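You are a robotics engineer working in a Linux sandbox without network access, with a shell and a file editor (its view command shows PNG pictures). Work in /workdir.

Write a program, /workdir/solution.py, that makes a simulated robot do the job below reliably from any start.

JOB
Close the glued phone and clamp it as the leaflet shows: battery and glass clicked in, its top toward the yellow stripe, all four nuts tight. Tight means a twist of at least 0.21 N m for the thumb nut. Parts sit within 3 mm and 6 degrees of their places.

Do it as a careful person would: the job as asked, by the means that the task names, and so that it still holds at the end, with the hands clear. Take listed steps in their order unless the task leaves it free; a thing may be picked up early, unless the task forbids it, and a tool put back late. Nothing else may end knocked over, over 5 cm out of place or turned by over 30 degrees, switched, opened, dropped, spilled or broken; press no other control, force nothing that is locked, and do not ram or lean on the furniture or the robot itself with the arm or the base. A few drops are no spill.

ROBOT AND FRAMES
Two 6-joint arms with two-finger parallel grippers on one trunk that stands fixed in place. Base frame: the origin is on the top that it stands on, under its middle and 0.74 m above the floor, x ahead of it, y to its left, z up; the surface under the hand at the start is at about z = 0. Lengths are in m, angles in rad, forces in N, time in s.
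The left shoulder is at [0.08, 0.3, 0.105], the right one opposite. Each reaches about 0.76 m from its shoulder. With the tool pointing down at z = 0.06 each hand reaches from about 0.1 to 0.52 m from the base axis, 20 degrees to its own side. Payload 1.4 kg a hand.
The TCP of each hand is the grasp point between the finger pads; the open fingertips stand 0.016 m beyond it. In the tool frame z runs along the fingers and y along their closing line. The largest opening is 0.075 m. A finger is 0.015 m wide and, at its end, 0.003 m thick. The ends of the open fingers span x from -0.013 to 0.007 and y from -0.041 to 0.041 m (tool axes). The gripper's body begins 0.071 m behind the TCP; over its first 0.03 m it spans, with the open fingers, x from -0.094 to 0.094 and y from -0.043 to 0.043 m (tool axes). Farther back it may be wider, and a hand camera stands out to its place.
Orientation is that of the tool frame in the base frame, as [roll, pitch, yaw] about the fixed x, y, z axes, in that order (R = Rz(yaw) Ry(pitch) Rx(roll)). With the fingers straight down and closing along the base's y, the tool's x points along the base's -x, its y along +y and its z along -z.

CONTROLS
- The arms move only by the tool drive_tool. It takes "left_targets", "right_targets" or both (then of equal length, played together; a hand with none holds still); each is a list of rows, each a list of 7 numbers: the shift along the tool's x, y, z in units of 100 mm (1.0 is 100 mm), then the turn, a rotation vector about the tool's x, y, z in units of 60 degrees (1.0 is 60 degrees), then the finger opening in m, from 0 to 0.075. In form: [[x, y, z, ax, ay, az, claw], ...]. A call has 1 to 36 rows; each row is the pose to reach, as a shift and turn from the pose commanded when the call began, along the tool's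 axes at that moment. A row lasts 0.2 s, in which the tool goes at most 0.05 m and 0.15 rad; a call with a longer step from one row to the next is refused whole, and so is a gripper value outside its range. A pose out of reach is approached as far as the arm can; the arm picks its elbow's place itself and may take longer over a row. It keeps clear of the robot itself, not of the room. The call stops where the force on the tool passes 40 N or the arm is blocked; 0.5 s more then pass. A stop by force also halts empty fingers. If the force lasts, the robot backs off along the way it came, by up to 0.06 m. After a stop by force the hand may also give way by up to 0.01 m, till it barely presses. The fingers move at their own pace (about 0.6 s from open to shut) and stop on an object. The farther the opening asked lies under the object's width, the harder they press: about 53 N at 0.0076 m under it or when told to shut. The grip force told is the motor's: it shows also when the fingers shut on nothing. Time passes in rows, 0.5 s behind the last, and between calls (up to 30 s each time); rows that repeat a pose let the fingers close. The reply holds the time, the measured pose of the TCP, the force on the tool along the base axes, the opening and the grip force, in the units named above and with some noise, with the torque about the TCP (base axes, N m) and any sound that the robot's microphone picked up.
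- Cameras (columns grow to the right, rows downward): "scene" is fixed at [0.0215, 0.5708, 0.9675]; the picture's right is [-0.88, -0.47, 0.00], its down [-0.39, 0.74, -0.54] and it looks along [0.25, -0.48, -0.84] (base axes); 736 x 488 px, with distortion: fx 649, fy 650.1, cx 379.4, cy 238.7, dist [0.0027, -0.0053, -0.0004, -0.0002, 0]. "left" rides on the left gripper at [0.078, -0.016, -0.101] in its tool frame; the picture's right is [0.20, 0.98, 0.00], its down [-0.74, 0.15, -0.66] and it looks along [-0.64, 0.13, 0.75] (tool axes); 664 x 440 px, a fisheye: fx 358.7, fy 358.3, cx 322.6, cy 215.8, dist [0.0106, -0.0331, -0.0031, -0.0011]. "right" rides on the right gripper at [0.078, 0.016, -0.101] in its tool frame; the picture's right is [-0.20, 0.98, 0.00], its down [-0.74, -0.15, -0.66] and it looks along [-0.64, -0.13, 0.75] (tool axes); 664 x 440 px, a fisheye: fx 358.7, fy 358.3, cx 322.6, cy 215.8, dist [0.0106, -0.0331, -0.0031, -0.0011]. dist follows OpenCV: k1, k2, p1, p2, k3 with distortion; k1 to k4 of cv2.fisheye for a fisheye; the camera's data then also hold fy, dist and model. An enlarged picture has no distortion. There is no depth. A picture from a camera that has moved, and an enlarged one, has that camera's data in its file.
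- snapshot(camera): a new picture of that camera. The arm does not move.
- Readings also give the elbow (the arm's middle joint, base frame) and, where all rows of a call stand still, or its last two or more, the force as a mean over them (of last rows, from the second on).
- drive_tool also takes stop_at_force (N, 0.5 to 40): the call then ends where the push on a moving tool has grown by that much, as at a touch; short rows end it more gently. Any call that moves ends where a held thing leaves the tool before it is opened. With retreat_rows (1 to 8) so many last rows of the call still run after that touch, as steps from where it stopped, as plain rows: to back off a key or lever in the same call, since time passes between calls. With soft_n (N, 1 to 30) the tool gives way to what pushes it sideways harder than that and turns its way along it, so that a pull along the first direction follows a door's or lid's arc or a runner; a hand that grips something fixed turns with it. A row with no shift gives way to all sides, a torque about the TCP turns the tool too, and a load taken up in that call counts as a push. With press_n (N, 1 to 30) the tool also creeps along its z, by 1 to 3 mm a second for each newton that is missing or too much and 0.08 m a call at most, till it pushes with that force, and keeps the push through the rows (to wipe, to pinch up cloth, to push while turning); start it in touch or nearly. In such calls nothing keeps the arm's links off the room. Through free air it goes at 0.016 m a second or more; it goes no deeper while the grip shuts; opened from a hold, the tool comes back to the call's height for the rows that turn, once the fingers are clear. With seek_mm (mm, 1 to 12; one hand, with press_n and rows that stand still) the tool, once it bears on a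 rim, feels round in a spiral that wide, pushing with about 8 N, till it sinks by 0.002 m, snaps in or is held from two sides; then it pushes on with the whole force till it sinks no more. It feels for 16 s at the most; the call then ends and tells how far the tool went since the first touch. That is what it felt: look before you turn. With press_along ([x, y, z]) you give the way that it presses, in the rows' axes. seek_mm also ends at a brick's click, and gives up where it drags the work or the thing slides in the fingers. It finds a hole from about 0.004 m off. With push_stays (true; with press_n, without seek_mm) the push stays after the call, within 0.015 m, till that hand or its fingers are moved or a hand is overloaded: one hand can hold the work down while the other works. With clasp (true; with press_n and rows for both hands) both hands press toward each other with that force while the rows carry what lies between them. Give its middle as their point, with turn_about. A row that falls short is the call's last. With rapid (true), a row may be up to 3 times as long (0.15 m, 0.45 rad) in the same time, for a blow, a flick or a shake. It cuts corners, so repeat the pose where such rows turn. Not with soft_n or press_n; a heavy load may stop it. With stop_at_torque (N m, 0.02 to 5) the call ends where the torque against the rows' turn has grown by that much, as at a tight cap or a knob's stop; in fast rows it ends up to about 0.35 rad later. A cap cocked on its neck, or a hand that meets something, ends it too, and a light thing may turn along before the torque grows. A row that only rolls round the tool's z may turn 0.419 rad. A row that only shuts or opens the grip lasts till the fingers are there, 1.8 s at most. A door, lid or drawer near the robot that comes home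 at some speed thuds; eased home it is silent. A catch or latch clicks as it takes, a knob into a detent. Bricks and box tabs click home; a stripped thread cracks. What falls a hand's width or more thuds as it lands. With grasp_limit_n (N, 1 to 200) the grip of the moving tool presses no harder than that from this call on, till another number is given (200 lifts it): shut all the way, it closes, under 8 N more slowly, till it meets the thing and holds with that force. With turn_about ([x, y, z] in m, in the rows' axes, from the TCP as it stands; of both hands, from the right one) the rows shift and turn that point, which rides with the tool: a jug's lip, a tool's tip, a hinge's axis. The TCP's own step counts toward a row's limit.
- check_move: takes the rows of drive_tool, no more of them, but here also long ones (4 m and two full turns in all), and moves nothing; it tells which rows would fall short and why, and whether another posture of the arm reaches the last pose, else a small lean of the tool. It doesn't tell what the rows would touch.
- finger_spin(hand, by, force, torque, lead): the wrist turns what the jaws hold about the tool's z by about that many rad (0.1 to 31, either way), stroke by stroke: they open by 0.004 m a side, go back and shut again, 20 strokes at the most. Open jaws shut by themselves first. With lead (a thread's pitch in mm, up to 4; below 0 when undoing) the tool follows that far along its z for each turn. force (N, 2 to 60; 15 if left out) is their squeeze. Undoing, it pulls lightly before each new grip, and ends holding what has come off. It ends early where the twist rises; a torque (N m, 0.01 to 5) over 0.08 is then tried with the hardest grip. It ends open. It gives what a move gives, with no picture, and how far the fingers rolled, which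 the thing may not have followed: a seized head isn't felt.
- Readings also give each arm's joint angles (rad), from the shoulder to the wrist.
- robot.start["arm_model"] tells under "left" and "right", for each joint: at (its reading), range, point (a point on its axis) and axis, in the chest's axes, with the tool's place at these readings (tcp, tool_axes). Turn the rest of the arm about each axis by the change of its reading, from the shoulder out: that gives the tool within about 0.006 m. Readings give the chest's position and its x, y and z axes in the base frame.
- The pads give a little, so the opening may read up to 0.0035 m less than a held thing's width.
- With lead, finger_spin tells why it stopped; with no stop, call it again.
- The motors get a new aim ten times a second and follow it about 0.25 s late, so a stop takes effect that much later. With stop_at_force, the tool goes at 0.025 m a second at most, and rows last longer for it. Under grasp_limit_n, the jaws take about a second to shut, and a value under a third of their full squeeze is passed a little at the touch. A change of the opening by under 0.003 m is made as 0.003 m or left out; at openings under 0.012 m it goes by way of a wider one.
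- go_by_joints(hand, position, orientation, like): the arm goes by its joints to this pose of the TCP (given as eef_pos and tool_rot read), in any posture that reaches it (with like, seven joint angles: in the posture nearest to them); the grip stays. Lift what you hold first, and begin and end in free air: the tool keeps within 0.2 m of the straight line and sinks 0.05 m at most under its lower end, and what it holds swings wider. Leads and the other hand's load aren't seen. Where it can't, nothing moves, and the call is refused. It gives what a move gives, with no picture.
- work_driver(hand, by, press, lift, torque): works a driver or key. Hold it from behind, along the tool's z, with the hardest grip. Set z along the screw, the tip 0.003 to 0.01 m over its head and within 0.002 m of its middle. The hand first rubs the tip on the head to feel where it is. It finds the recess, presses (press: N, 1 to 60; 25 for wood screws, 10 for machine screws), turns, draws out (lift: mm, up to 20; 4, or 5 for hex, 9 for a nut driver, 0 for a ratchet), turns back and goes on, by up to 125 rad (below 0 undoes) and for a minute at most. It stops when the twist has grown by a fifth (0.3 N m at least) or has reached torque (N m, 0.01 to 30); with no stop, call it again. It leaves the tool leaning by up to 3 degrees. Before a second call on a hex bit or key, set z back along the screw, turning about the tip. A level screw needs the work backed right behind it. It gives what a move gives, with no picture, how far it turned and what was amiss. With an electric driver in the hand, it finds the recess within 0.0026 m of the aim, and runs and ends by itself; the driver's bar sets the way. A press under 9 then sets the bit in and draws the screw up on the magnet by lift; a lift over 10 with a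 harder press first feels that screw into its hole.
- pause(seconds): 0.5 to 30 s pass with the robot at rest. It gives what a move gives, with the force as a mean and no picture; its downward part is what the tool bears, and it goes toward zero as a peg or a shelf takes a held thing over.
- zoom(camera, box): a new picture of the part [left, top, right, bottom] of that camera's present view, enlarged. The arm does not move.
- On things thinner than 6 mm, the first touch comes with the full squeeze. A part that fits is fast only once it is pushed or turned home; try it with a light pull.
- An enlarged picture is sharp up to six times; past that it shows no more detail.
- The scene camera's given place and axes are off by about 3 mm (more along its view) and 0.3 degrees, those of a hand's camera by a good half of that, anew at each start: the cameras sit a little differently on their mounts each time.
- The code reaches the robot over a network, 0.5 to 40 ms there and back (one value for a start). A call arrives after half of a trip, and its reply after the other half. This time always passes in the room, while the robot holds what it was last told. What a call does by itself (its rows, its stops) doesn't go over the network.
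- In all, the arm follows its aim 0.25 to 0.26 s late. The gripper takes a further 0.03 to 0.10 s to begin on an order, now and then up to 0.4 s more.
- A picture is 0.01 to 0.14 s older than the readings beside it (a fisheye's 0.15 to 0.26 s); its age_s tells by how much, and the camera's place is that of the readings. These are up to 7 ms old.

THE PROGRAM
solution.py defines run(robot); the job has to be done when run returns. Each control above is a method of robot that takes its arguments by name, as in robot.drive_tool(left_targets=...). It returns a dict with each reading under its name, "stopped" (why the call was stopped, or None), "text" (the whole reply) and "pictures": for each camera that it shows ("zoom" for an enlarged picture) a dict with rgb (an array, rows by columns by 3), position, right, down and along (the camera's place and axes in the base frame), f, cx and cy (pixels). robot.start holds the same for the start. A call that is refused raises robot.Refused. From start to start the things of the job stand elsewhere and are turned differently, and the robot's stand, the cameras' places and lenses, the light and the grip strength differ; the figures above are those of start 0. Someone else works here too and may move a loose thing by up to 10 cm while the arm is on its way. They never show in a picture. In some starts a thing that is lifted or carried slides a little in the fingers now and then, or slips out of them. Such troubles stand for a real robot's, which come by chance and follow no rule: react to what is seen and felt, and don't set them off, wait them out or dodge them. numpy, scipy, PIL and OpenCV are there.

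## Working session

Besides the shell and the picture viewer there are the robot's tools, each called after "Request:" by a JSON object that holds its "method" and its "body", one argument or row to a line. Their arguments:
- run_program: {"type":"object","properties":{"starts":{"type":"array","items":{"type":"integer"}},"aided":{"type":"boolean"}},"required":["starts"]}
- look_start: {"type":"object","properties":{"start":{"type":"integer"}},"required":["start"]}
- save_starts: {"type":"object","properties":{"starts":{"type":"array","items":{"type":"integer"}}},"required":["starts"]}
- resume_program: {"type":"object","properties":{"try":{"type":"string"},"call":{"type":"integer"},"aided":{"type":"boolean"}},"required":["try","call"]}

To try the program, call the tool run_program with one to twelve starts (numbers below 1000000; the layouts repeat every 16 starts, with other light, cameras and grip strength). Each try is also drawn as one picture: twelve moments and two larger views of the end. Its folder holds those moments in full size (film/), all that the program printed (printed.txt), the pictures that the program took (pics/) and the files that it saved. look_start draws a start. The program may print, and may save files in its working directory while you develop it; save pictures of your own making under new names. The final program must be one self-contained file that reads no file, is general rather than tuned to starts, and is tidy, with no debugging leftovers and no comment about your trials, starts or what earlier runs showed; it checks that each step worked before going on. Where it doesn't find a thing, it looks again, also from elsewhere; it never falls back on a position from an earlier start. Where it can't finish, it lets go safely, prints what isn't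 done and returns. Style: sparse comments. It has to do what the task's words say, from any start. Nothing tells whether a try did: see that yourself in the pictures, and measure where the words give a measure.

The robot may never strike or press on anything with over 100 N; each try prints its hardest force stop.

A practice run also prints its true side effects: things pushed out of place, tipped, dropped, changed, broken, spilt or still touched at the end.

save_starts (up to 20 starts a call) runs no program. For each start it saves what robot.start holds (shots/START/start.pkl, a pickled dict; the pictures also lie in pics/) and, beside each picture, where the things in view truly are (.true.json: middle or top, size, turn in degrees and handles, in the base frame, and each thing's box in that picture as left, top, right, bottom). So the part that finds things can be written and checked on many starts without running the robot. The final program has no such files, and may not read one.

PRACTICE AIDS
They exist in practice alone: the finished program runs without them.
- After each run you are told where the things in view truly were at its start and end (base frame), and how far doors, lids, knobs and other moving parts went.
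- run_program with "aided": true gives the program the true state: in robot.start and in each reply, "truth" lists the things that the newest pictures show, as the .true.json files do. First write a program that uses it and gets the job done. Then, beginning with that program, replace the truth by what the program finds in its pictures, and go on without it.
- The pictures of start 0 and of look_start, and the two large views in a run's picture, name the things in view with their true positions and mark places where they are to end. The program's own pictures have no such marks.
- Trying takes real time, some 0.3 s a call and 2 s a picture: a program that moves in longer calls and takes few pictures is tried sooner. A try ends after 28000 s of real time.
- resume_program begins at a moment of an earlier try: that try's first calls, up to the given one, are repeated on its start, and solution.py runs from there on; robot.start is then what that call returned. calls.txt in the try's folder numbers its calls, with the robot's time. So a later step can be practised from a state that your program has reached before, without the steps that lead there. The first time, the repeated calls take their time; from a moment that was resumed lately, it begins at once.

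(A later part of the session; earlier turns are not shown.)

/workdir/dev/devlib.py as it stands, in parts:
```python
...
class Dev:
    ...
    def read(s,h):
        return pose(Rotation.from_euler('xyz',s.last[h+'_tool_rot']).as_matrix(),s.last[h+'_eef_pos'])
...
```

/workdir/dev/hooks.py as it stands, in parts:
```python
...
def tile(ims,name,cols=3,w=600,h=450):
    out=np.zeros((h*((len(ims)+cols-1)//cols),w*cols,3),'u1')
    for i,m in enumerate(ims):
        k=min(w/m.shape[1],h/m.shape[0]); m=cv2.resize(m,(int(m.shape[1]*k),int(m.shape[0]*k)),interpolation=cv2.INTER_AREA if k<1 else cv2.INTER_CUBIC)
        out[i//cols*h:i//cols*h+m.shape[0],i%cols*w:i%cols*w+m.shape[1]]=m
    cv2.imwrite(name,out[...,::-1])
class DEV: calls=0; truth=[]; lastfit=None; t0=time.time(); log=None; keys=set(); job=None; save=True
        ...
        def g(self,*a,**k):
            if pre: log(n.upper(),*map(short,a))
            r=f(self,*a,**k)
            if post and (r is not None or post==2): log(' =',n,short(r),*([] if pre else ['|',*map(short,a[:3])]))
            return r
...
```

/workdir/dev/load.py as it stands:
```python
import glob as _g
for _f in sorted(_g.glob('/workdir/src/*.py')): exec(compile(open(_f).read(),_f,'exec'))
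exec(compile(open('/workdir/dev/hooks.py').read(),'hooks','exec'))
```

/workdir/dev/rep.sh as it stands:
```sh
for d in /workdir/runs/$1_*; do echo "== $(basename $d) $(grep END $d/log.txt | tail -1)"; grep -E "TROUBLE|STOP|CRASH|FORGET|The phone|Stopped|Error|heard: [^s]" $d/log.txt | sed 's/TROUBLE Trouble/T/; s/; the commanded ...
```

Request:
{"method": "run_program", "body": {
  "starts": [100,101,102,103,104,105,106,107,108,109,110,111]
}}

```text
start 100: the program ran to its end; ended at 1875 s after 1531 calls; force stops 0; side effects: none; picture: runs/024_start100/film.png
truly, at the start (base frame, m): clamp base middle [0.406, -0.15, 0.03], turned -94.0 degrees; end cradle middle [0.203, -0.044, 0.011], turned 24.0 degrees; end cradle middle [0.232, -0.455, 0.011], turned 168.0 degrees; stop sleeve middle [0.219, -0.227, 0.014], turned 126.0 degrees; stop sleeve middle [0.24, 0.038, 0.014], turned -170.0 degrees; stop sleeve middle [0.227, -0.352, 0.014], turned -114.0 degrees; stop sleeve middle [0.551, -0.519, 0.014], turned 136.0 degrees; clamp bar middle [0.364, 0.292, 0.005], turned 54.0 degrees; clamp bar middle [0.094, -0.487, 0.005], turned -152.0 degrees; glued phone middle [0.412, 0.065, 0.016], turned -92.0 degrees; pressure pad middle [0.345, -0.495, 0.016], turned -69.0 degrees; thumb nut middle [0.264, -0.174, 0.008], turned 160.0 degrees; thumb nut middle [0.316, 0.008, 0.008], turned 1.0 degrees; thumb nut middle [0.429, -0.632, 0.008], turned -148.0 degrees; thumb nut middle [0.292, -0.252, 0.008], turned -99.0 degrees; slim battery pack middle [0.368, -0.373, 0.014], turned -88.0 degrees
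truly, at the end (base frame, m): clamp base middle [0.406, -0.15, 0.03], turned -94.0 degrees; end cradle middle [0.401, -0.201, 0.027], turned -94.0 degrees; end cradle middle [0.41, -0.099, 0.027], turned 85.0 degrees; stop sleeve middle [0.348, -0.188, 0.03], turned 121.0 degrees; stop sleeve middle [0.458, -0.195, 0.03], turned 96.0 degrees; stop sleeve middle [0.355, -0.103, 0.03], turned -13.0 degrees; stop sleeve middle [0.463, -0.112, 0.03], turned 144.0 degrees; clamp bar middle [0.409, -0.107, 0.049], turned 85.0 degrees; clamp bar middle [0.404, -0.192, 0.049], turned -95.0 degrees; glued phone middle [0.406, -0.15, 0.028], turned -95.0 degrees; pressure pad middle [0.405, -0.148, 0.047], turned -95.0 degrees; thumb nut middle [0.355, -0.104, 0.061], turned -175.0 degrees; thumb nut middle [0.464, -0.112, 0.061], turned -93.0 degrees; thumb nut middle [0.458, -0.196, 0.061], turned -121.0 degrees; thumb nut middle [0.348, -0.187, 0.061], turned -146.0 degrees; front glass middle [0.406, -0.15, 0.032], turned -95.0 degrees

start 101: the program ran to its end; ended at 1522 s after 1245 calls; force stops 0; side effects: none; picture: runs/024_start101/film.png
truly, at the start (base frame, m): clamp base middle [0.326, -0.245, 0.03], turned -94.0 degrees; end cradle middle [0.123, 0.056, 0.011], turned -177.0 degrees; end cradle middle [0.165, -0.532, 0.011], turned 106.0 degrees; stop sleeve middle [0.301, 0.152, 0.014], turned -137.0 degrees; stop sleeve middle [0.223, 0.103, 0.014], turned -65.0 degrees; stop sleeve middle [0.261, -0.641, 0.014], turned -180.0 degrees; clamp bar middle [0.104, -0.128, 0.005], turned -141.0 degrees; clamp bar middle [0.513, -0.624, 0.005], turned 73.0 degrees; glued phone middle [0.302, 0.0, 0.016], turned -92.0 degrees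; pressure pad middle [0.423, -0.546, 0.023], turned -76.0 degrees; thumb nut middle [0.454, -0.217, 0.008], turned -175.0 degrees; thumb nut middle [0.311, 0.229, 0.008], turned 79.0 degrees; thumb nut middle [0.2, -0.324, 0.008], turned 42.0 degrees; thumb nut middle [0.35, -0.717, 0.008], turned -9.0 degrees; slim battery pack middle [0.342, -0.481, 0.014], turned -82.0 degrees; front glass middle [0.398, -0.003, 0.014], turned -92.0 degrees
truly, at the end (base frame, m): clamp base middle [0.326, -0.245, 0.03], turned -94.0 degrees; end cradle middle [0.322, -0.296, 0.027], turned -94.0 degrees; end cradle middle [0.33, -0.194, 0.027], turned 86.0 degrees; stop sleeve middle [0.384, -0.208, 0.03], turned -50.0 degrees; stop sleeve middle [0.377, -0.292, 0.03], turned -120.0 degrees; stop sleeve middle [0.274, -0.199, 0.03], turned 30.0 degrees; stop sleeve middle [0.268, -0.282, 0.03], turned 61.0 degrees; clamp bar middle [0.322, -0.286, 0.049], turned 86.0 degrees; clamp bar middle [0.329, -0.203, 0.049], turned 85.0 degrees; glued phone middle [0.325, -0.246, 0.028], turned -94.0 degrees; pressure pad middle [0.324, -0.245, 0.047], turned -94.0 degrees; thumb nut middle [0.384, -0.207, 0.061], turned 62.0 degrees; thumb nut middle [0.268, -0.283, 0.061], turned -74.0 degrees; thumb nut middle [0.275, -0.199, 0.061], turned 70.0 degrees; thumb nut middle [0.378, -0.291, 0.061], turned 24.0 degrees; front glass middle [0.325, -0.246, 0.032], turned -94.0 degrees

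start 102: the program ran to its end; ended at 1771 s after 1498 calls; force stops 0; side effects: none; picture: runs/024_start102/film.png
truly, at the start (base frame, m): clamp base middle [0.376, 0.052, 0.03], turned -166.0 degrees; end cradle middle [0.14, -0.018, 0.011], turned -85.0 degrees; end cradle middle [0.26, -0.117, 0.011], turned -11.0 degrees; stop sleeve middle [0.159, 0.056, 0.014], turned -67.0 degrees; stop sleeve middle [0.295, 0.217, 0.014], turned 81.0 degrees; stop sleeve middle [0.487, -0.363, 0.014], turned 108.0 degrees; clamp bar middle [0.288, 0.458, 0.005], turned -131.0 degrees; clamp bar middle [0.356, -0.318, 0.005], turned -93.0 degrees; glued phone middle [0.413, 0.265, 0.016], turned -90.0 degrees; pressure pad middle [0.339, -0.319, 0.023], turned -135.0 degrees; thumb nut middle [0.439, 0.447, 0.008], turned 47.0 degrees; thumb nut middle [0.196, 0.226, 0.008], turned -89.0 degrees; thumb nut middle [0.532, -0.018, 0.008], turned -86.0 degrees; thumb nut middle [0.256, -0.246, 0.008], turned -135.0 degrees; slim battery pack middle [0.403, -0.17, 0.014], turned -93.0 degrees; front glass middle [0.509, 0.265, 0.014], turned -90.0 degrees
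truly, at the end (base frame, m): clamp base middle [0.376, 0.051, 0.03], turned -167.0 degrees; end cradle middle [0.327, 0.04, 0.027], turned -167.0 degrees; end cradle middle [0.426, 0.063, 0.027], turned 14.0 degrees; stop sleeve middle [0.405, 0.114, 0.03], turned -39.0 degrees; stop sleeve middle [0.324, 0.095, 0.03], turned 5.0 degrees; stop sleeve middle [0.43, 0.008, 0.03], turned -173.0 degrees; stop sleeve middle [0.348, -0.011, 0.03], turned -164.0 degrees; clamp bar middle [0.335, 0.041, 0.049], turned 13.0 degrees; clamp bar middle [0.418, 0.061, 0.049], turned 13.0 degrees; glued phone middle [0.376, 0.052, 0.028], turned -167.0 degrees; pressure pad middle [0.376, 0.05, 0.047], turned -167.0 degrees; thumb nut middle [0.323, 0.095, 0.061], turned -44.0 degrees; thumb nut middle [0.404, 0.115, 0.061], turned -71.0 degrees; thumb nut middle [0.43, 0.008, 0.061], turned -166.0 degrees; thumb nut middle [0.348, -0.012, 0.061], turned -112.0 degrees; front glass middle [0.376, 0.052, 0.032], turned -167.0 degrees

start 103: the program ran to its end; ended at 1874 s after 1498 calls; force stops 0; side effects: none; picture: runs/024_start103/film.png
truly, at the start (base frame, m): clamp base middle [0.429, -0.043, 0.03], turned 19.0 degrees; end cradle middle [0.194, -0.111, 0.011], turned 108.0 degrees; end cradle middle [0.25, -0.269, 0.011], turned -14.0 degrees; stop sleeve middle [0.258, -0.006, 0.014], turned -180.0 degrees; stop sleeve middle [0.149, 0.233, 0.014], turned 139.0 degrees; stop sleeve middle [0.178, -0.426, 0.014], turned 50.0 degrees; stop sleeve middle [0.182, -0.198, 0.014], turned 171.0 degrees; clamp bar middle [0.385, 0.402, 0.005], turned -168.0 degrees; clamp bar middle [0.432, -0.55, 0.005], turned -119.0 degrees; glued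 phone middle [0.413, 0.165, 0.016], turned -90.0 degrees; pressure pad middle [0.46, -0.241, 0.023], turned -75.0 degrees; thumb nut middle [0.559, 0.319, 0.008], turned -142.0 degrees; thumb nut middle [0.274, 0.234, 0.008], turned -67.0 degrees; thumb nut middle [0.162, -0.289, 0.008], turned 127.0 degrees; thumb nut middle [0.28, -0.387, 0.008], turned -97.0 degrees; slim battery pack middle [0.38, -0.305, 0.014], turned -91.0 degrees
truly, at the end (base frame, m): clamp base middle [0.429, -0.043, 0.03], turned 19.0 degrees; end cradle middle [0.381, -0.059, 0.027], turned -161.0 degrees; end cradle middle [0.477, -0.026, 0.027], turned 19.0 degrees; stop sleeve middle [0.487, -0.082, 0.03], turned 94.0 degrees; stop sleeve middle [0.451, 0.023, 0.03], turned -160.0 degrees; stop sleeve middle [0.371, -0.005, 0.03], turned -156.0 degrees; stop sleeve middle [0.407, -0.108, 0.03], turned 99.0 degrees; clamp bar middle [0.469, -0.03, 0.049], turned 19.0 degrees; clamp bar middle [0.389, -0.058, 0.049], turned 19.0 degrees; glued phone middle [0.43, -0.042, 0.028], turned 19.0 degrees; pressure pad middle [0.43, -0.043, 0.047], turned -161.0 degrees; thumb nut middle [0.451, 0.023, 0.061], turned 167.0 degrees; thumb nut middle [0.371, -0.005, 0.061], turned -158.0 degrees; thumb nut middle [0.487, -0.081, 0.061], turned 174.0 degrees; thumb nut middle [0.407, -0.109, 0.061], turned -6.0 degrees; front glass middle [0.43, -0.042, 0.032], turned 19.0 degrees

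start 104: the program ran to its end; ended at 1456 s after 1191 calls; force stops 0; side effects: none; picture: runs/024_start104/film.png
truly, at the start (base frame, m): clamp base middle [0.205, -0.069, 0.03], turned -159.0 degrees; end cradle middle [0.231, 0.159, 0.011], turned 90.0 degrees; end cradle middle [0.198, -0.332, 0.011], turned -123.0 degrees; stop sleeve middle [0.275, 0.347, 0.014], turned 179.0 degrees; stop sleeve middle [0.231, 0.091, 0.014], turned -67.0 degrees; stop sleeve middle [0.323, -0.476, 0.014], turned -124.0 degrees; stop sleeve middle [0.205, -0.202, 0.014], turned -96.0 degrees; clamp bar middle [0.411, 0.372, 0.005], turned 28.0 degrees; clamp bar middle [0.213, -0.454, 0.005], turned 56.0 degrees; glued phone middle [0.415, 0.172, 0.016], turned -90.0 degrees; pressure pad middle [0.501, -0.02, 0.013], turned -90.0 degrees; thumb nut middle [0.354, 0.024, 0.008], turned 29.0 degrees; thumb nut middle [0.368, -0.094, 0.008], turned -24.0 degrees; thumb nut middle [0.428, -0.045, 0.008], turned 172.0 degrees; thumb nut middle [0.473, -0.502, 0.008], turned 125.0 degrees; slim battery pack middle [0.379, -0.307, 0.014], turned -93.0 degrees
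truly, at the end (base frame, m): clamp base middle [0.205, -0.069, 0.03], turned -159.0 degrees; end cradle middle [0.253, -0.051, 0.027], turned 21.0 degrees; end cradle middle [0.158, -0.087, 0.027], turned -159.0 degrees; stop sleeve middle [0.224, -0.003, 0.03], turned 110.0 degrees; stop sleeve middle [0.185, -0.135, 0.03], turned 59.0 degrees; stop sleeve middle [0.263, -0.106, 0.03], turned 163.0 degrees; stop sleeve middle [0.146, -0.033, 0.03], turned -15.0 degrees; clamp bar middle [0.245, -0.053, 0.049], turned -159.0 degrees; clamp bar middle [0.166, -0.085, 0.049], turned -160.0 degrees; glued phone middle [0.205, -0.069, 0.028], turned -159.0 degrees; pressure pad middle [0.205, -0.068, 0.047], turned -159.0 degrees; thumb nut middle [0.225, -0.003, 0.061], turned -89.0 degrees; thumb nut middle [0.185, -0.135, 0.061], turned -61.0 degrees; thumb nut middle [0.146, -0.033, 0.061], turned -39.0 degrees; thumb nut middle [0.264, -0.106, 0.061], turned -5.0 degrees; front glass middle [0.205, -0.069, 0.032], turned -159.0 degrees

start 105: the program ran to its end; ended at 1616 s after 1367 calls; force stops 0; side effects: none; picture: runs/024_start105/film.png
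truly, at the start (base frame, m): clamp base middle [0.418, -0.183, 0.03], turned 5.0 degrees; end cradle middle [0.151, 0.064, 0.011], turned -72.0 degrees; end cradle middle [0.228, -0.306, 0.011], turned -72.0 degrees; stop sleeve middle [0.281, 0.096, 0.014], turned 56.0 degrees; stop sleeve middle [0.224, 0.241, 0.014], turned -157.0 degrees; stop sleeve middle [0.172, -0.056, 0.014], turned 25.0 degrees; stop sleeve middle [0.25, -0.229, 0.014], turned -143.0 degrees; clamp bar middle [0.443, 0.239, 0.005], turned -130.0 degrees; clamp bar middle [0.379, -0.634, 0.005], turned -91.0 degrees; glued phone middle [0.379, 0.003, 0.016], turned -76.0 degrees; pressure pad middle [0.251, -0.431, 0.013], turned -34.0 degrees; thumb nut middle [0.242, -0.133, 0.008], turned 94.0 degrees; thumb nut middle [0.1, 0.13, 0.008], turned -18.0 degrees; thumb nut middle [0.096, -0.453, 0.008], turned 165.0 degrees; thumb nut middle [0.167, -0.529, 0.008], turned 105.0 degrees; slim battery pack middle [0.385, -0.43, 0.014], turned -98.0 degrees
truly, at the end (base frame, m): clamp base middle [0.418, -0.183, 0.03], turned 5.0 degrees; end cradle middle [0.367, -0.188, 0.027], turned -175.0 degrees; end cradle middle [0.469, -0.18, 0.027], turned 5.0 degrees; stop sleeve middle [0.38, -0.242, 0.03], turned 5.0 degrees; stop sleeve middle [0.455, -0.125, 0.03], turned 132.0 degrees; stop sleeve middle [0.371, -0.132, 0.03], turned 29.0 degrees; stop sleeve middle [0.464, -0.235, 0.03], turned 115.0 degrees; clamp bar middle [0.375, -0.187, 0.049], turned -175.0 degrees; clamp bar middle [0.459, -0.181, 0.049], turned 5.0 degrees; glued phone middle [0.417, -0.185, 0.028], turned 5.0 degrees; pressure pad middle [0.418, -0.184, 0.047], turned 5.0 degrees; thumb nut middle [0.372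, -0.132, 0.061], turned 66.0 degrees; thumb nut middle [0.464, -0.235, 0.061], turned 91.0 degrees; thumb nut middle [0.38, -0.242, 0.061], turned -75.0 degrees; thumb nut middle [0.455, -0.125, 0.061], turned 76.0 degrees; front glass middle [0.417, -0.185, 0.032], turned 5.0 degrees

start 106: the program ran to its end; ended at 1624 s after 1303 calls; force stops 0; side effects: none; picture: runs/024_start106/film.png
truly, at the start (base frame, m): clamp base middle [0.358, 0.023, 0.03], turned -86.0 degrees; end cradle middle [0.25, 0.166, 0.011], turned 98.0 degrees; end cradle middle [0.515, 0.003, 0.011], turned 117.0 degrees; stop sleeve middle [0.13, 0.24, 0.014], turned 1.0 degrees; stop sleeve middle [0.464, 0.098, 0.014], turned 176.0 degrees; stop sleeve middle [0.242, 0.081, 0.014], turned -3.0 degrees; stop sleeve middle [0.221, -0.236, 0.014], turned -89.0 degrees; clamp bar middle [0.427, 0.502, 0.005], turned 80.0 degrees; clamp bar middle [0.354, -0.447, 0.005], turned 39.0 degrees; glued phone middle [0.392, 0.267, 0.016], turned -87.0 degrees; pressure pad middle [0.291, -0.395, 0.02], turned -91.0 degrees; thumb nut middle [0.196, 0.317, 0.008], turned -133.0 degrees; thumb nut middle [0.262, 0.29, 0.008], turned -102.0 degrees; thumb nut middle [0.233, 0.023, 0.008], turned -12.0 degrees; thumb nut middle [0.167, -0.03, 0.008], turned -160.0 degrees; slim battery pack middle [0.393, -0.191, 0.014], turned -98.0 degrees
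truly, at the end (base frame, m): clamp base middle [0.357, 0.023, 0.03], turned -86.0 degrees; end cradle middle [0.354, 0.074, 0.027], turned 94.0 degrees; end cradle middle [0.361, -0.028, 0.027], turned -86.0 degrees; stop sleeve middle [0.415, -0.014, 0.03], turned 80.0 degrees; stop sleeve middle [0.3, 0.062, 0.03], turned 35.0 degrees; stop sleeve middle [0.41, 0.07, 0.03], turned 47.0 degrees; stop sleeve middle [0.306, -0.022, 0.03], turned -84.0 degrees; clamp bar middle [0.354, 0.066, 0.049], turned 94.0 degrees; clamp bar middle [0.36, -0.019, 0.049], turned 94.0 degrees; pressure pad middle [0.358, 0.022, 0.047], turned 94.0 degrees; thumb nut middle [0.409, 0.069, 0.061], turned 117.0 degrees; thumb nut middle [0.3, 0.061, 0.061], turned 128.0 degrees; thumb nut middle [0.306, -0.023, 0.061], turned -128.0 degrees; thumb nut middle [0.415, -0.015, 0.061], turned 167.0 degrees; front glass middle [0.357, 0.022, 0.032], turned -86.0 degrees; glass board middle [0.44, 0.27, 0.006], turned -87.0 degrees

start 107: the program ran to its end; ended at 1688 s after 1372 calls; force stops 0; side effects: none; picture: runs/024_start107/film.png
truly, at the start (base frame, m): clamp base middle [0.388, -0.176, 0.03], turned -56.0 degrees; end cradle middle [0.171, -0.098, 0.011], turned 112.0 degrees; end cradle middle [0.185, -0.541, 0.011], turned -90.0 degrees; stop sleeve middle [0.237, -0.034, 0.014], turned 164.0 degrees; stop sleeve middle [0.383, 0.262, 0.014], turned -64.0 degrees; stop sleeve middle [0.284, -0.498, 0.014], turned -101.0 degrees; stop sleeve middle [0.268, -0.343, 0.014], turned -89.0 degrees; clamp bar middle [0.281, 0.246, 0.005], turned 180.0 degrees; clamp bar middle [0.132, -0.413, 0.005], turned 167.0 degrees; glued phone middle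 [0.398, 0.043, 0.016], turned -88.0 degrees; pressure pad middle [0.49, -0.519, 0.02], turned -90.0 degrees; thumb nut middle [0.543, 0.192, 0.008], turned -56.0 degrees; thumb nut middle [0.211, 0.118, 0.008], turned -85.0 degrees; thumb nut middle [0.203, -0.36, 0.008], turned 136.0 degrees; slim battery pack middle [0.377, -0.432, 0.014], turned -84.0 degrees; front glass middle [0.494, 0.046, 0.014], turned -88.0 degrees
truly, at the end (base frame, m): clamp base middle [0.387, -0.176, 0.03], turned -56.0 degrees; end cradle middle [0.358, -0.134, 0.027], turned 124.0 degrees; end cradle middle [0.416, -0.219, 0.027], turned -55.0 degrees; stop sleeve middle [0.409, -0.11, 0.03], turned -66.0 degrees; stop sleeve middle [0.456, -0.18, 0.03], turned -2.0 degrees; stop sleeve middle [0.366, -0.241, 0.03], turned -82.0 degrees; stop sleeve middle [0.318, -0.172, 0.03], turned -113.0 degrees; clamp bar middle [0.364, -0.141, 0.049], turned 124.0 degrees; clamp bar middle [0.411, -0.211, 0.049], turned -56.0 degrees; glued phone middle [0.387, -0.176, 0.028], turned -56.0 degrees; pressure pad middle [0.388, -0.177, 0.047], turned 124.0 degrees; thumb nut middle [0.457, -0.18, 0.061], turned -15.0 degrees; thumb nut middle [0.318, -0.173, 0.061], turned 98.0 degrees; thumb nut middle [0.366, -0.242, 0.061], turned -101.0 degrees; thumb nut middle [0.409, -0.111, 0.061], turned 99.0 degrees; front glass middle [0.387, -0.176, 0.032], turned -56.0 degrees

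start 108: the program ran to its end; ended at 1412 s after 1132 calls; force stops 0; side effects: none; picture: runs/024_start108/film.png
truly, at the start (base frame, m): clamp base middle [0.317, -0.124, 0.03], turned 0.0 degrees; end cradle middle [0.47, -0.097, 0.011], turned -34.0 degrees; end cradle middle [0.477, -0.212, 0.011], turned -9.0 degrees; stop sleeve middle [0.263, -0.008, 0.014], turned -9.0 degrees; stop sleeve middle [0.182, 0.067, 0.014], turned -131.0 degrees; stop sleeve middle [0.177, -0.233, 0.014], turned 94.0 degrees; stop sleeve middle [0.226, -0.584, 0.014], turned 100.0 degrees; clamp bar middle [0.252, 0.115, 0.005], turned 174.0 degrees; clamp bar middle [0.341, -0.584, 0.005], turned 96.0 degrees; glued phone middle [0.363, 0.091, 0.016], turned -89.0 degrees; pressure pad middle [0.376, -0.484, 0.019], turned -82.0 degrees; thumb nut middle [0.081, -0.137, 0.008], turned 121.0 degrees; thumb nut middle [0.179, 0.218, 0.008], turned -131.0 degrees; thumb nut middle [0.319, -0.685, 0.008], turned 83.0 degrees; thumb nut middle [0.092, -0.513, 0.008], turned 44.0 degrees; slim battery pack middle [0.263, -0.354, 0.014], turned -102.0 degrees
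truly, at the end (base frame, m): clamp base middle [0.318, -0.124, 0.03], turned 0.0 degrees; end cradle middle [0.369, -0.124, 0.027], turned 0.0 degrees; end cradle middle [0.267, -0.123, 0.027], turned 180.0 degrees; stop sleeve middle [0.36, -0.069, 0.03], turned -85.0 degrees; stop sleeve middle [0.276, -0.178, 0.03], turned -131.0 degrees; stop sleeve middle [0.36, -0.179, 0.03], turned 104.0 degrees; stop sleeve middle [0.275, -0.068, 0.03], turned 101.0 degrees; clamp bar middle [0.359, -0.124, 0.049], turned 180.0 degrees; clamp bar middle [0.276, -0.125, 0.049], turned 180.0 degrees; glued phone middle [0.317, -0.123, 0.028], turned 0.0 degrees; pressure pad middle [0.317, -0.124, 0.047], turned 0.0 degrees; thumb nut middle [0.275, -0.179, 0.061], turned 27.0 degrees; thumb nut middle [0.36, -0.069, 0.061], turned 124.0 degrees; thumb nut middle [0.276, -0.069, 0.061], turned -138.0 degrees; thumb nut middle [0.359, -0.179, 0.061], turned 6.0 degrees; front glass middle [0.317, -0.123, 0.032], turned 0.0 degrees

start 109: the program ran to its end; ended at 1642 s after 1366 calls; force stops 0; side effects: none; picture: runs/024_start109/film.png
truly, at the start (base frame, m): clamp base middle [0.328, 0.017, 0.03], turned 19.0 degrees; end cradle middle [0.165, 0.409, 0.011], turned 81.0 degrees; end cradle middle [0.149, -0.315, 0.011], turned 170.0 degrees; stop sleeve middle [0.168, -0.086, 0.014], turned -51.0 degrees; stop sleeve middle [0.491, 0.015, 0.014], turned -7.0 degrees; stop sleeve middle [0.474, -0.043, 0.014], turned 40.0 degrees; stop sleeve middle [0.116, -0.113, 0.014], turned 161.0 degrees; clamp bar middle [0.434, 0.376, 0.005], turned -97.0 degrees; clamp bar middle [0.371, -0.441, 0.005], turned 85.0 degrees; glued phone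 middle [0.388, 0.25, 0.016], turned -99.0 degrees; pressure pad middle [0.474, -0.405, 0.013], turned -20.0 degrees; thumb nut middle [0.223, 0.276, 0.008], turned 0.0 degrees; thumb nut middle [0.312, 0.471, 0.008], turned 54.0 degrees; thumb nut middle [0.31, -0.341, 0.008], turned -149.0 degrees; thumb nut middle [0.233, -0.163, 0.008], turned -155.0 degrees; slim battery pack middle [0.377, -0.197, 0.014], turned -87.0 degrees
truly, at the end (base frame, m): clamp base middle [0.329, 0.017, 0.03], turned 19.0 degrees; end cradle middle [0.377, 0.034, 0.027], turned 19.0 degrees; end cradle middle [0.281, 0.0, 0.027], turned -161.0 degrees; stop sleeve middle [0.35, 0.083, 0.03], turned -32.0 degrees; stop sleeve middle [0.271, 0.055, 0.03], turned 42.0 degrees; stop sleeve middle [0.385, -0.021, 0.03], turned 41.0 degrees; stop sleeve middle [0.306, -0.049, 0.03], turned -94.0 degrees; clamp bar middle [0.368, 0.031, 0.049], turned -161.0 degrees; clamp bar middle [0.289, 0.002, 0.049], turned -161.0 degrees; glued phone middle [0.33, 0.018, 0.028], turned 19.0 degrees; pressure pad middle [0.331, 0.016, 0.047], turned 19.0 degrees; thumb nut middle [0.351, 0.083, 0.061], turned -56.0 degrees; thumb nut middle [0.271, 0.055, 0.061], turned 21.0 degrees; thumb nut middle [0.307, -0.049, 0.061], turned -180.0 degrees; thumb nut middle [0.386, -0.021, 0.061], turned -148.0 degrees; front glass middle [0.33, 0.018, 0.032], turned 19.0 degrees

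start 110: the program ran to its end; ended at 1510 s after 1259 calls; force stops 0; side effects: none; picture: runs/024_start110/film.png
truly, at the start (base frame, m): clamp base middle [0.372, 0.115, 0.03], turned 85.0 degrees; end cradle middle [0.236, 0.134, 0.011], turned -64.0 degrees; end cradle middle [0.3, -0.052, 0.011], turned -94.0 degrees; stop sleeve middle [0.479, 0.569, 0.014], turned -5.0 degrees; stop sleeve middle [0.398, 0.535, 0.014], turned 109.0 degrees; stop sleeve middle [0.191, -0.116, 0.014], turned -32.0 degrees; stop sleeve middle [0.245, 0.059, 0.014], turned 156.0 degrees; clamp bar middle [0.239, 0.299, 0.005], turned 0.0 degrees; clamp bar middle [0.485, -0.276, 0.005], turned -116.0 degrees; glued phone middle [0.37, 0.366, 0.016], turned -77.0 degrees; pressure pad middle [0.32, -0.196, 0.016], turned 162.0 degrees; thumb nut middle [0.497, 0.089, 0.008], turned -94.0 degrees; thumb nut middle [0.185, 0.451, 0.008], turned -62.0 degrees; thumb nut middle [0.122, -0.026, 0.008], turned -52.0 degrees; thumb nut middle [0.22, -0.318, 0.008], turned -36.0 degrees; slim battery pack middle [0.406, -0.105, 0.014], turned -90.0 degrees
truly, at the end (base frame, m): clamp base middle [0.372, 0.115, 0.03], turned 85.0 degrees; end cradle middle [0.376, 0.166, 0.027], turned 85.0 degrees; end cradle middle [0.367, 0.064, 0.027], turned -95.0 degrees; stop sleeve middle [0.423, 0.069, 0.03], turned -87.0 degrees; stop sleeve middle [0.431, 0.152, 0.03], turned -164.0 degrees; stop sleeve middle [0.32, 0.161, 0.03], turned -43.0 degrees; stop sleeve middle [0.314, 0.077, 0.03], turned 63.0 degrees; clamp bar middle [0.369, 0.072, 0.049], turned -95.0 degrees; clamp bar middle [0.376, 0.156, 0.049], turned -95.0 degrees; glued phone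 middle [0.371, 0.115, 0.028], turned 85.0 degrees; pressure pad middle [0.371, 0.115, 0.047], turned -94.0 degrees; thumb nut middle [0.43, 0.152, 0.061], turned -115.0 degrees; thumb nut middle [0.321, 0.161, 0.061], turned -26.0 degrees; thumb nut middle [0.423, 0.069, 0.061], turned 33.0 degrees; thumb nut middle [0.314, 0.078, 0.061], turned -23.0 degrees; front glass middle [0.371, 0.115, 0.032], turned 85.0 degrees

start 111: the program ran to its end; ended at 1853 s after 1520 calls; force stops 0; side effects: none; picture: runs/024_start111/film.png
truly, at the start (base frame, m): clamp base middle [0.403, -0.057, 0.03], turned 126.0 degrees; end cradle middle [0.157, -0.073, 0.011], turned 156.0 degrees; end cradle middle [0.236, -0.338, 0.011], turned 110.0 degrees; stop sleeve middle [0.232, 0.143, 0.014], turned 34.0 degrees; stop sleeve middle [0.271, 0.275, 0.014], turned 48.0 degrees; stop sleeve middle [0.244, -0.021, 0.014], turned -174.0 degrees; stop sleeve middle [0.221, -0.155, 0.014], turned -110.0 degrees; clamp bar middle [0.487, 0.33, 0.005], turned 104.0 degrees; clamp bar middle [0.258, -0.52, 0.005], turned 55.0 degrees; glued phone middle [0.413, 0.165, 0.016], turned -90.0 degrees; pressure pad middle [0.438, -0.458, 0.013], turned -20.0 degrees; thumb nut middle [0.151, 0.272, 0.008], turned -46.0 degrees; thumb nut middle [0.22, 0.305, 0.008], turned -147.0 degrees; thumb nut middle [0.323, -0.403, 0.008], turned 144.0 degrees; thumb nut middle [0.265, -0.223, 0.008], turned 104.0 degrees; slim battery pack middle [0.359, -0.276, 0.014], turned -90.0 degrees
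truly, at the end (base frame, m): clamp base middle [0.404, -0.057, 0.03], turned 126.0 degrees; end cradle middle [0.373, -0.016, 0.027], turned 126.0 degrees; end cradle middle [0.434, -0.099, 0.027], turned -54.0 degrees; stop sleeve middle [0.473, -0.059, 0.03], turned -48.0 degrees; stop sleeve middle [0.334, -0.056, 0.03], turned -153.0 degrees; stop sleeve middle [0.384, -0.124, 0.03], turned -179.0 degrees; clamp bar middle [0.379, -0.022, 0.049], turned -54.0 degrees; clamp bar middle [0.428, -0.092, 0.049], turned 125.0 degrees; glued phone middle [0.404, -0.056, 0.028], turned 126.0 degrees; pressure pad middle [0.403, -0.057, 0.047], turned -54.0 degrees; thumb nut middle [0.473, -0.059, 0.061], turned -48.0 degrees; thumb nut middle [0.424, 0.009, 0.061], turned 135.0 degrees; thumb nut middle [0.334, -0.055, 0.061], turned -143.0 degrees; thumb nut middle [0.384, -0.124, 0.061], turned 79.0 degrees; front glass middle [0.404, -0.056, 0.032], turned 126.0 degrees; pad board middle [0.414, -0.276, 0.006], turned -90.0 degrees
```

```bash
cd /workdir; bash dev/rep.sh 024 8 150; grep -h "= stroke" runs/024*/log.txt | sed 's/.*stroke [^,]*,//; s/ .*//' | awk '$1>=0.35{printf "%.2f\n",$1}' | sort -n | awk '{a[NR]=$1} END{print NR, a[int(NR/2)], a[int(NR*.9)], a[NR-2],a[NR-1],a[NR]}'; grep -c "heard: snap" runs/024*/log.txt | tr '\n' ' '
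```

```text
== 024_start100 [1531] END t 1875.2 real 5179 cpu 172
[776] FORGET nut@[321.  14.  -0.]/3/0
[776] T the nut isn't where it was in sight take
[1044] FORGET nut@[ 443. -626.   -1.]/2/0
[1044] T the nut isn't where it was in sight take
[1261] FORGET nut@[322.  15.   0.]/-0/1
[1527] The phone is closed and clamped.
== 024_start101 [1245] END t 1522.4 real 4341 cpu 135
[708] FORGET nut@[ 484. -205.   -1.]/9/0
[708] T the nut isn't where it was in sight take
[873] FORGET nut@[221. 121.   0.]/-36/0
[874] FORGET nut@[221. 121.   0.]/-36/0
[874] T the nut isn't where it was in sight take
[1243] The phone is closed and clamped.
== 024_start102 [1498] END t 1771.2 real 5403 cpu 133
[1496] The phone is closed and clamped.
== 024_start103 [1498] END t 1874.0 real 5427 cpu 162
[666] STOP 5 (left hand): the held thing left the tool
[666] T stopped in row 5 (left hand): the held thing left the tool in follow glide
[667] FORGET bar@[384. 401.  16.]/12/1
[1496] The phone is closed and clamped.
== 024_start104 [1191] END t 1455.6 real 4191 cpu 131
[1189] The phone is closed and clamped.
== 024_start105 [1367] END t 1615.7 real 4790 cpu 148
[668] STOP 4 (right hand): the held thing left the tool
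[668] T stopped in row 4 (right hand): the held thing left the tool in follow carry
[669] FORGET bar@[251. 116.  47.]/-112/2
[689] STOP 6 (right hand): the held thing left the tool
[689] T stopped in row 6 (right hand): the held thing left the tool in follow glide
[690] FORGET bar@[239. 134.  16.]/-125/1
[753] STOP 5 (right hand): the held thing left the tool
[753] T stopped in row 5 (right hand): the held thing left the tool in follow carry
== 024_start106 [1303] END t 1624.2 real 4683 cpu 138
[673] FORGET nut@[159. -27.  -0.]/19/0
[673] T the nut isn't where it was in sight take
[1301] The phone is closed and clamped.
== 024_start107 [1372] END t 1687.7 real 4585 cpu 158
[528] FORGET sleeve@[298. 100.   0.]/60/0
[528] FORGET sleeve@[298. 100.   0.]/60/0
[528] T the sleeve isn't where it was in sight take
[1368] The phone is closed and clamped.
== 024_start108 [1132] END t 1411.5 real 4176 cpu 117
[1128] The phone is closed and clamped.
== 024_start109 [1366] END t 1641.7 real 4689 cpu 138
[211] STOP 6 (left hand): the held thing left the tool
[211] T stopped in row 6 (left hand): the held thing left the tool in follow glide
[212] FORGET phone@[387. 248.  30.]/-99/0
[1364] The phone is closed and clamped.
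== 024_start110 [1259] END t 1509.8 real 4333 cpu 146
[151] FORGET cradle@[223. 130.   1.]/-64/0
[152] FORGET cradle@[223. 130.   1.]/-64/0
[152] T the cradle isn't where it was in sight take
[1257] The phone is closed and clamped.
== 024_start111 [1520] END t 1853.1 real 5445 cpu 141
[1518] The phone is closed and clamped.
96 0.41 0.56 0.67 0.70 0.74
runs/024_start100/log.txt:2 runs/024_start101/log.txt:2 runs/024_start102/log.txt:2 runs/024_start103/log.txt:2 runs/024_start104/log.txt:2 runs/024_start105/log.txt:2 runs/024_start106/log.txt:2 runs/024_start107/log.txt:2 runs/024_start108/log.txt:2 runs/024_start109/log.txt:2 runs/024_start110/log.txt:2 runs/024_start111/log.txt:2 
```

View /workdir/runs/024_start111/film.png

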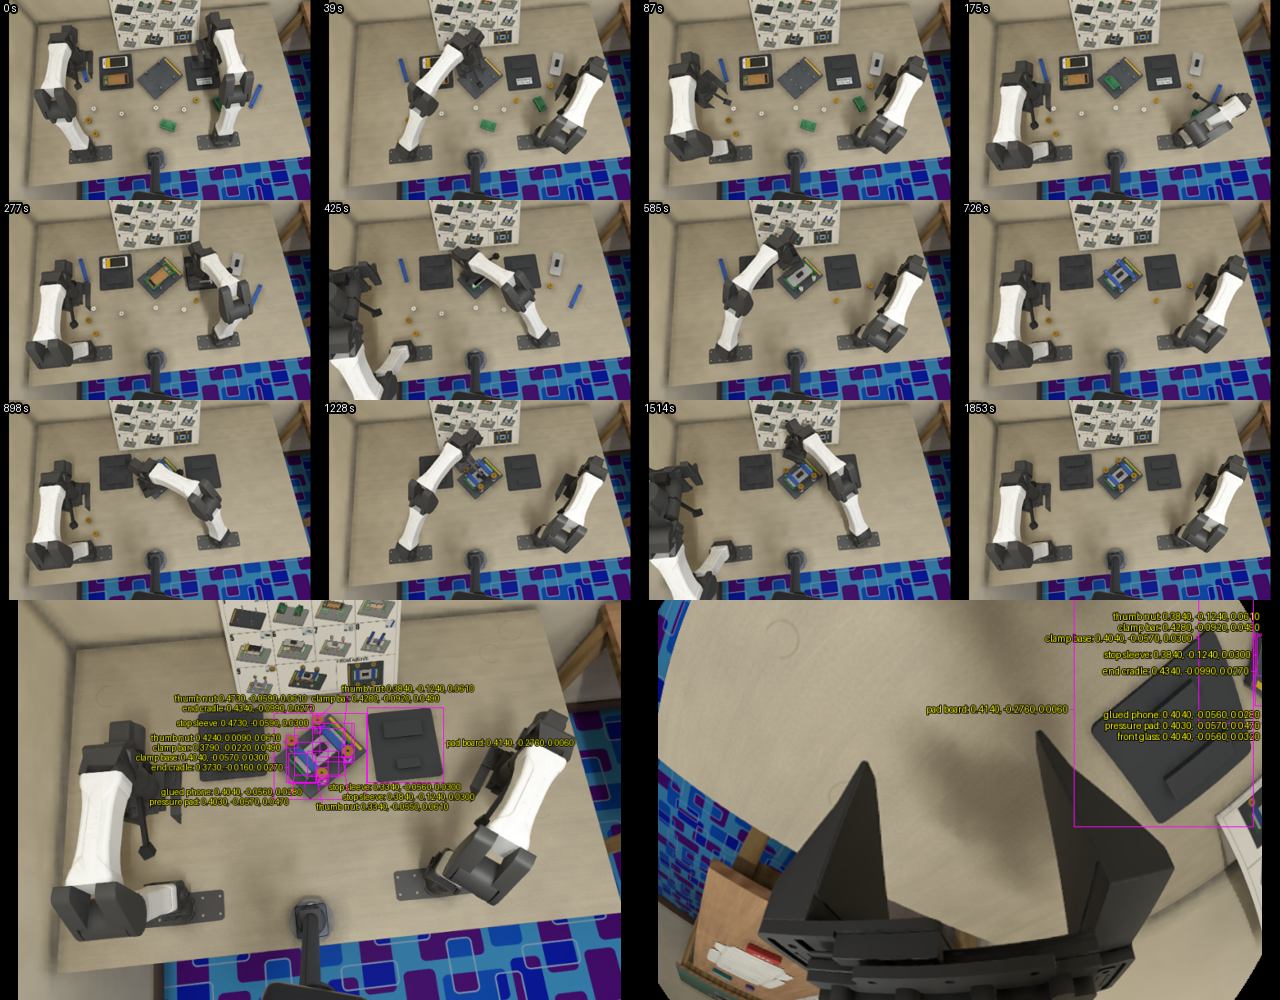

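```bash
cd /workdir; awk -F'[][]' '$2>=650 && $2<=830' runs/024_start105/log.txt | grep -E "TAKE|INSERT|SET_DOWN|STOP|FORGET|confirm|held" | cut -c1-175 | head -40; for c in 100:776 100:1044 100:1261 101:708 101:874 106:673 107:528 110:152; do s=${c%:*}; k=${c#*:}; echo "-- $c"; awk -F'[][]' -v k=$k '$2>=k-8 && $2<=k+40' runs/024_start$s/log.txt | grep -E "obs look.*FAIL|FORGET|confirm" | cut -c1-140 | head -5; done
```

```text
[650] TAKE <bar right tilt 0 w 20 cost 0.6 at [241. 138.   0.] -> slot 10>
[666] INSERT right slot10:bar [0. 0. 0.]
[668] NEWKEYS {'stopped in row 4 (right hand)': 'the held thing left the tool; the commanded pose is now the measured one'}
[668] STOP stopped in row 4 (right hand): the held thing left the tool; the commanded pose is now the measured one
[668] TEXT stopped in row 4 (right hand): the held thing left the tool; the commanded pose is now the measured one
[668] TROUBLE Trouble stopped in row 4 (right hand): the held thing left the tool; the commanded pose is now the measured one in follow carry
[669] FORGET bar@[251. 116.  47.]/-112/2
[677]  = confirm bar@[239. 138.   2.]/55/1 | right  bar
[677] TAKE <bar right tilt 5 w 20 cost 0.7 at [239. 138.   2.] -> slot 10>
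[689] NEWKEYS {'stopped in row 6 (right hand)': 'the held thing left the tool; the commanded pose is now the measured one'}
[689] STOP stopped in row 6 (right hand): the held thing left the tool; the commanded pose is now the measured one
[689] TEXT stopped in row 6 (right hand): the held thing left the tool; the commanded pose is now the measured one
[689] TROUBLE Trouble stopped in row 6 (right hand): the held thing left the tool; the commanded pose is now the measured one in follow glide
[690] FORGET bar@[239. 134.  16.]/-125/1
[698]  = confirm bar@[237. 137.  -3.]/52/1 | right  bar
[698] TAKE <bar right tilt 5 w 20 cost 0.8 at [237. 137.  -3.] -> slot 10>
[711] INSERT right slot10:bar [0. 0. 0.]
[716]  obs look right base OK sup 0.99 sh 0.43 n 329 z 2.1 [-0.3 -1.   0.8 -0.   0.1 -0.4] held 0.93 [-0.6  0.2  0.3 -0.1 -0.3 -0.1] fits 1 0.2s
[719]  obs look right base OK sup 0.97 sh 0.43 n 310 z 2.3 [-0.4 -0.6 -0.9 -0.2  0.2  0.1] held 0.92 [ 0.   0.  -0.1  0.   0.   0. ] fits 1 0.2s
[722]  obs look right base OK sup 0.96 sh 0.43 n 308 z 2.5 [ 0.2  0.   0.6 -0.  -0.1  0.2] held 0.92 [ 0.   0.  -0.   0.1  0.   0. ] fits 1 0.1s
[726]  obs look right base OK sup 0.98 sh 0.43 n 316 z 2.4 [-0.4 -1.  -1.7 -0.1  0.2 -0.1] held 0.87 [ 0.   0.  -0.  -0.   0.3  0. ] fits 3 0.5s
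[730]  obs look right base OK sup 0.98 sh 0.44 n 317 z 2.0 [-0.5  0.1  0.7  0.   0.   0. ] held 0.93 [-0.  -0.   0.1 -0.  -0.1  0. ] fits 1 0.1s
[734]  obs look right base OK sup 0.97 sh 0.49 n 347 z 1.8 [ 0.2  0.   0.9  0.   0.  -0. ] held 0.95 [ 0.  -0.   0.1  0.1  0.2  0.1] fits 1 0.2s
[739] TAKE <nut right tilt 0 w 27 cost 0.0 at [ 161. -533.   -0.] -> slot 12>
[751] INSERT right slot12:nut [0. 0. 0.]
[753] NEWKEYS {'stopped in row 5 (right hand)': 'the held thing left the tool; the commanded pose is now the measured one'}
[753] STOP stopped in row 5 (right hand): the held thing left the tool; the commanded pose is now the measured one
[753] TEXT stopped in row 5 (right hand): the held thing left the tool; the commanded pose is now the measured one
[753] TROUBLE Trouble stopped in row 5 (right hand): the held thing left the tool; the commanded pose is now the measured one in follow carry
[754] FORGET nut@[ 224. -507.   55.]/-0/0
[757] TAKE <nut right tilt 0 w 27 cost 0.0 at [ 244. -137.    0.] -> slot 15>
[768] INSERT right slot15:nut [0. 0. 0.]
[773]  obs look right base OK sup 0.95 sh 0.41 n 192 z 1.6 [-0.3  1.2 -1.   0.   0.1 -0. ] held 0.87 [-0.5  0.1 -0.6  0.2  0.7 -1.8] fits 8 1.4s
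[776]  obs look right base OK sup 1.00 sh 0.31 n 129 z 2.0 [ 0.4 -0.5  1.2 -0.1 -0.2 -0. ] held 0.86 [-0.1  0.   0.   0.1 -0.1 -0.3] fits 3 0.5s
[783]  obs look right base OK sup 0.99 sh 0.31 n 129 z 1.6 [ 0.3 -0.2  0.4 -0.1 -0.1  0.1] held 0.88 [ 0.  -0.  -0.   0.1  0.1 -0.3] fits 3 0.3s
[788]  obs look right base OK sup 0.97 sh 0.36 n 173 z 0.6 [ 0.  -0.  -0.1 -0.  -0.  -0.1] held 0.90 [ 0.  -0.  -0.   0.1  0.1 -0.3] fits 1 0.1s
[791]  obs look right base OK sup 0.99 sh 0.31 n 129 z 4.0 [-0.5  0.2 -1.9 -0.   0.2 -0.2] held 0.90 [ 0.  -0.  -0.   0.1  0.1 -0.5] fits 1 0.2s
-- 100:776
[776] FORGET nut@[321.  14.  -0.]/3/0
-- 100:1044
[1044] FORGET nut@[ 443. -626.   -1.]/2/0
[1053]  = confirm nut@[ 444. -626.    1.]/-7/0 | right  nut
-- 100:1261
[1259]  obs look right nut FAIL sup 0.56 sh 0.87 n 66 z 1.5 [-1.2  0.1 -0.4 -0.1  0.  -0.2] fits 4 0.1s
[1261] FORGET nut@[322.  15.   0.]/-0/1
[1270]  = confirm nut@[319.  16.   1.]/15/0 | right  nut
-- 101:708
[708] FORGET nut@[ 484. -205.   -1.]/9/0
[719]  obs look right nut FAIL sup 0.24 sh 0.91 n 28 z 2.7 [ 0.8  1.4 -2.3  0.2  0.1 -0.1] fits 4 0.1s
-- 101:874
[871]  obs look right nut FAIL sup 0.05 sh 0.86 n 6 z 0.6 [ 1.  -0.2  0.3  0.  -0.   0. ] fits 4 0.1s
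[873]  obs look right nut FAIL sup 0.11 sh 0.84 n 12 z 1.9 [ 2.2 -5.8  0.4 -0.1 -0.  -0.2] fits 12 0.2s
[873] FORGET nut@[221. 121.   0.]/-36/0
[874]  = confirm nut@[277. 191.   3.]/15/1 | right  nut
[874] FORGET nut@[221. 121.   0.]/-36/0
-- 106:673
[673] FORGET nut@[159. -27.  -0.]/19/0
-- 107:528
[526]  obs look right sleeve FAIL sup 0.00 sh 1.00 n 0 z 0.0 [ 0. -0.  0. -0.  0. -0.] fits 4 0.1s
[528]  obs look right sleeve FAIL sup 0.00 sh 1.00 n 0 z 0.0 [ 0.  0.  0. -0.  0.  0.] fits 12 0.2s
[528] FORGET sleeve@[298. 100.   0.]/60/0
[528] FORGET sleeve@[298. 100.   0.]/60/0
[537]  = confirm sleeve@[256.  17.   2.]/-0/0 | right  sleeve
-- 110:152
[149]  obs look left cradle FAIL sup 0.00 sh 1.00 n 0 z 0.1 [-0.  0. -0.  0. -0. -0.] fits 4 0.1s
[151]  obs look left cradle FAIL sup 0.00 sh 1.00 n 1 z 0.4 [-0.1 -1.2  0.1 -0.   0.   0.3] fits 12 0.4s
[151] FORGET cradle@[223. 130.   1.]/-64/0
[152]  = confirm cradle@[185. 186.   3.]/-52/1 | left  cradle
[152] FORGET cradle@[223. 130.   1.]/-64/0
```

```bash
cd /workdir; for c in 100:776 100:1044 100:1261 101:708 106:673; do s=${c%:*}; k=${c#*:}; echo "-- $c"; awk -F'[][]' -v k=$k '$2>=k-5 && $2<=k' runs/024_start$s/log.txt | grep -E "obs look|FORGET|confirm" | cut -c1-140 | tail -4; done; python3 - <<'E'
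exec(open('/workdir/dev/load.py').read())
import glob
ims=[]
for s,k in [(100,776),(100,1044),(100,1261),(101,708),(106,673)]:
    f=sorted(g for g in glob.glob(f'/workdir/runs/024_start{s}/dbg/*nut.jpg') if int(g.split('/')[-1][:4])<=k)[-1]
    ims.append(cv2.imread(f)[...,::-1])
tile(ims,'/tmp/a.png',3,440,440)
E
```

```text
-- 100:776
[774]  obs look right nut OK sup 0.62 sh 0.86 n 67 z 1.3 [0.3 0.2 0.2 0.  0.  0.1] fits 10 0.1s
[776]  obs look right nut OK sup 0.67 sh 0.86 n 71 z 0.4 [0.3 0.3 0.4 0.  0.  0.4] fits 12 0.1s
[776] FORGET nut@[321.  14.  -0.]/3/0
-- 100:1044
[1042]  obs look right nut OK sup 0.64 sh 0.87 n 76 z 1.4 [ 0.3  0.1  0.3 -0.  -0.  -0. ] fits 10 0.1s
[1044]  obs look right nut OK sup 0.68 sh 0.87 n 81 z 0.4 [ 0.4  0.1  0.3 -0.  -0.1 -0.5] fits 12 0.1s
[1044] FORGET nut@[ 443. -626.   -1.]/2/0
-- 100:1261
[1257]  obs look right nut OK sup 0.72 sh 0.87 n 86 z 0.6 [ 0.3  0.3  0.5  0.1 -0.2 -0.7] fits 12 0.1s
[1259]  obs look right nut FAIL sup 0.56 sh 0.87 n 66 z 1.5 [-1.2  0.1 -0.4 -0.1  0.  -0.2] fits 4 0.1s
[1261]  obs look right nut OK sup 0.66 sh 0.87 n 77 z 0.7 [-1.6  0.3  0.1  0.  -0.1 -1. ] fits 12 0.1s
[1261] FORGET nut@[322.  15.   0.]/-0/1
-- 101:708
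[706]  obs look right nut OK sup 0.63 sh 0.86 n 67 z 1.3 [-0.2  0.4  0.  -0.   0.   1.2] fits 10 0.1s
[708]  obs look right nut OK sup 0.69 sh 0.86 n 73 z 0.9 [-0.1  0.3  0.2 -0.  -0.   2.5] fits 12 0.2s
[708] FORGET nut@[ 484. -205.   -1.]/9/0
-- 106:673
[671]  obs look left nut OK sup 0.62 sh 0.88 n 77 z 0.8 [ 0.2  0.1  0.  -0.   0.  -0.4] fits 10 0.1s
[673]  obs look left nut OK sup 0.65 sh 0.88 n 81 z 0.4 [ 0.2  0.   0.1 -0.1  0.1 -1. ] fits 12 0.1s
[673] FORGET nut@[159. -27.  -0.]/19/0
```

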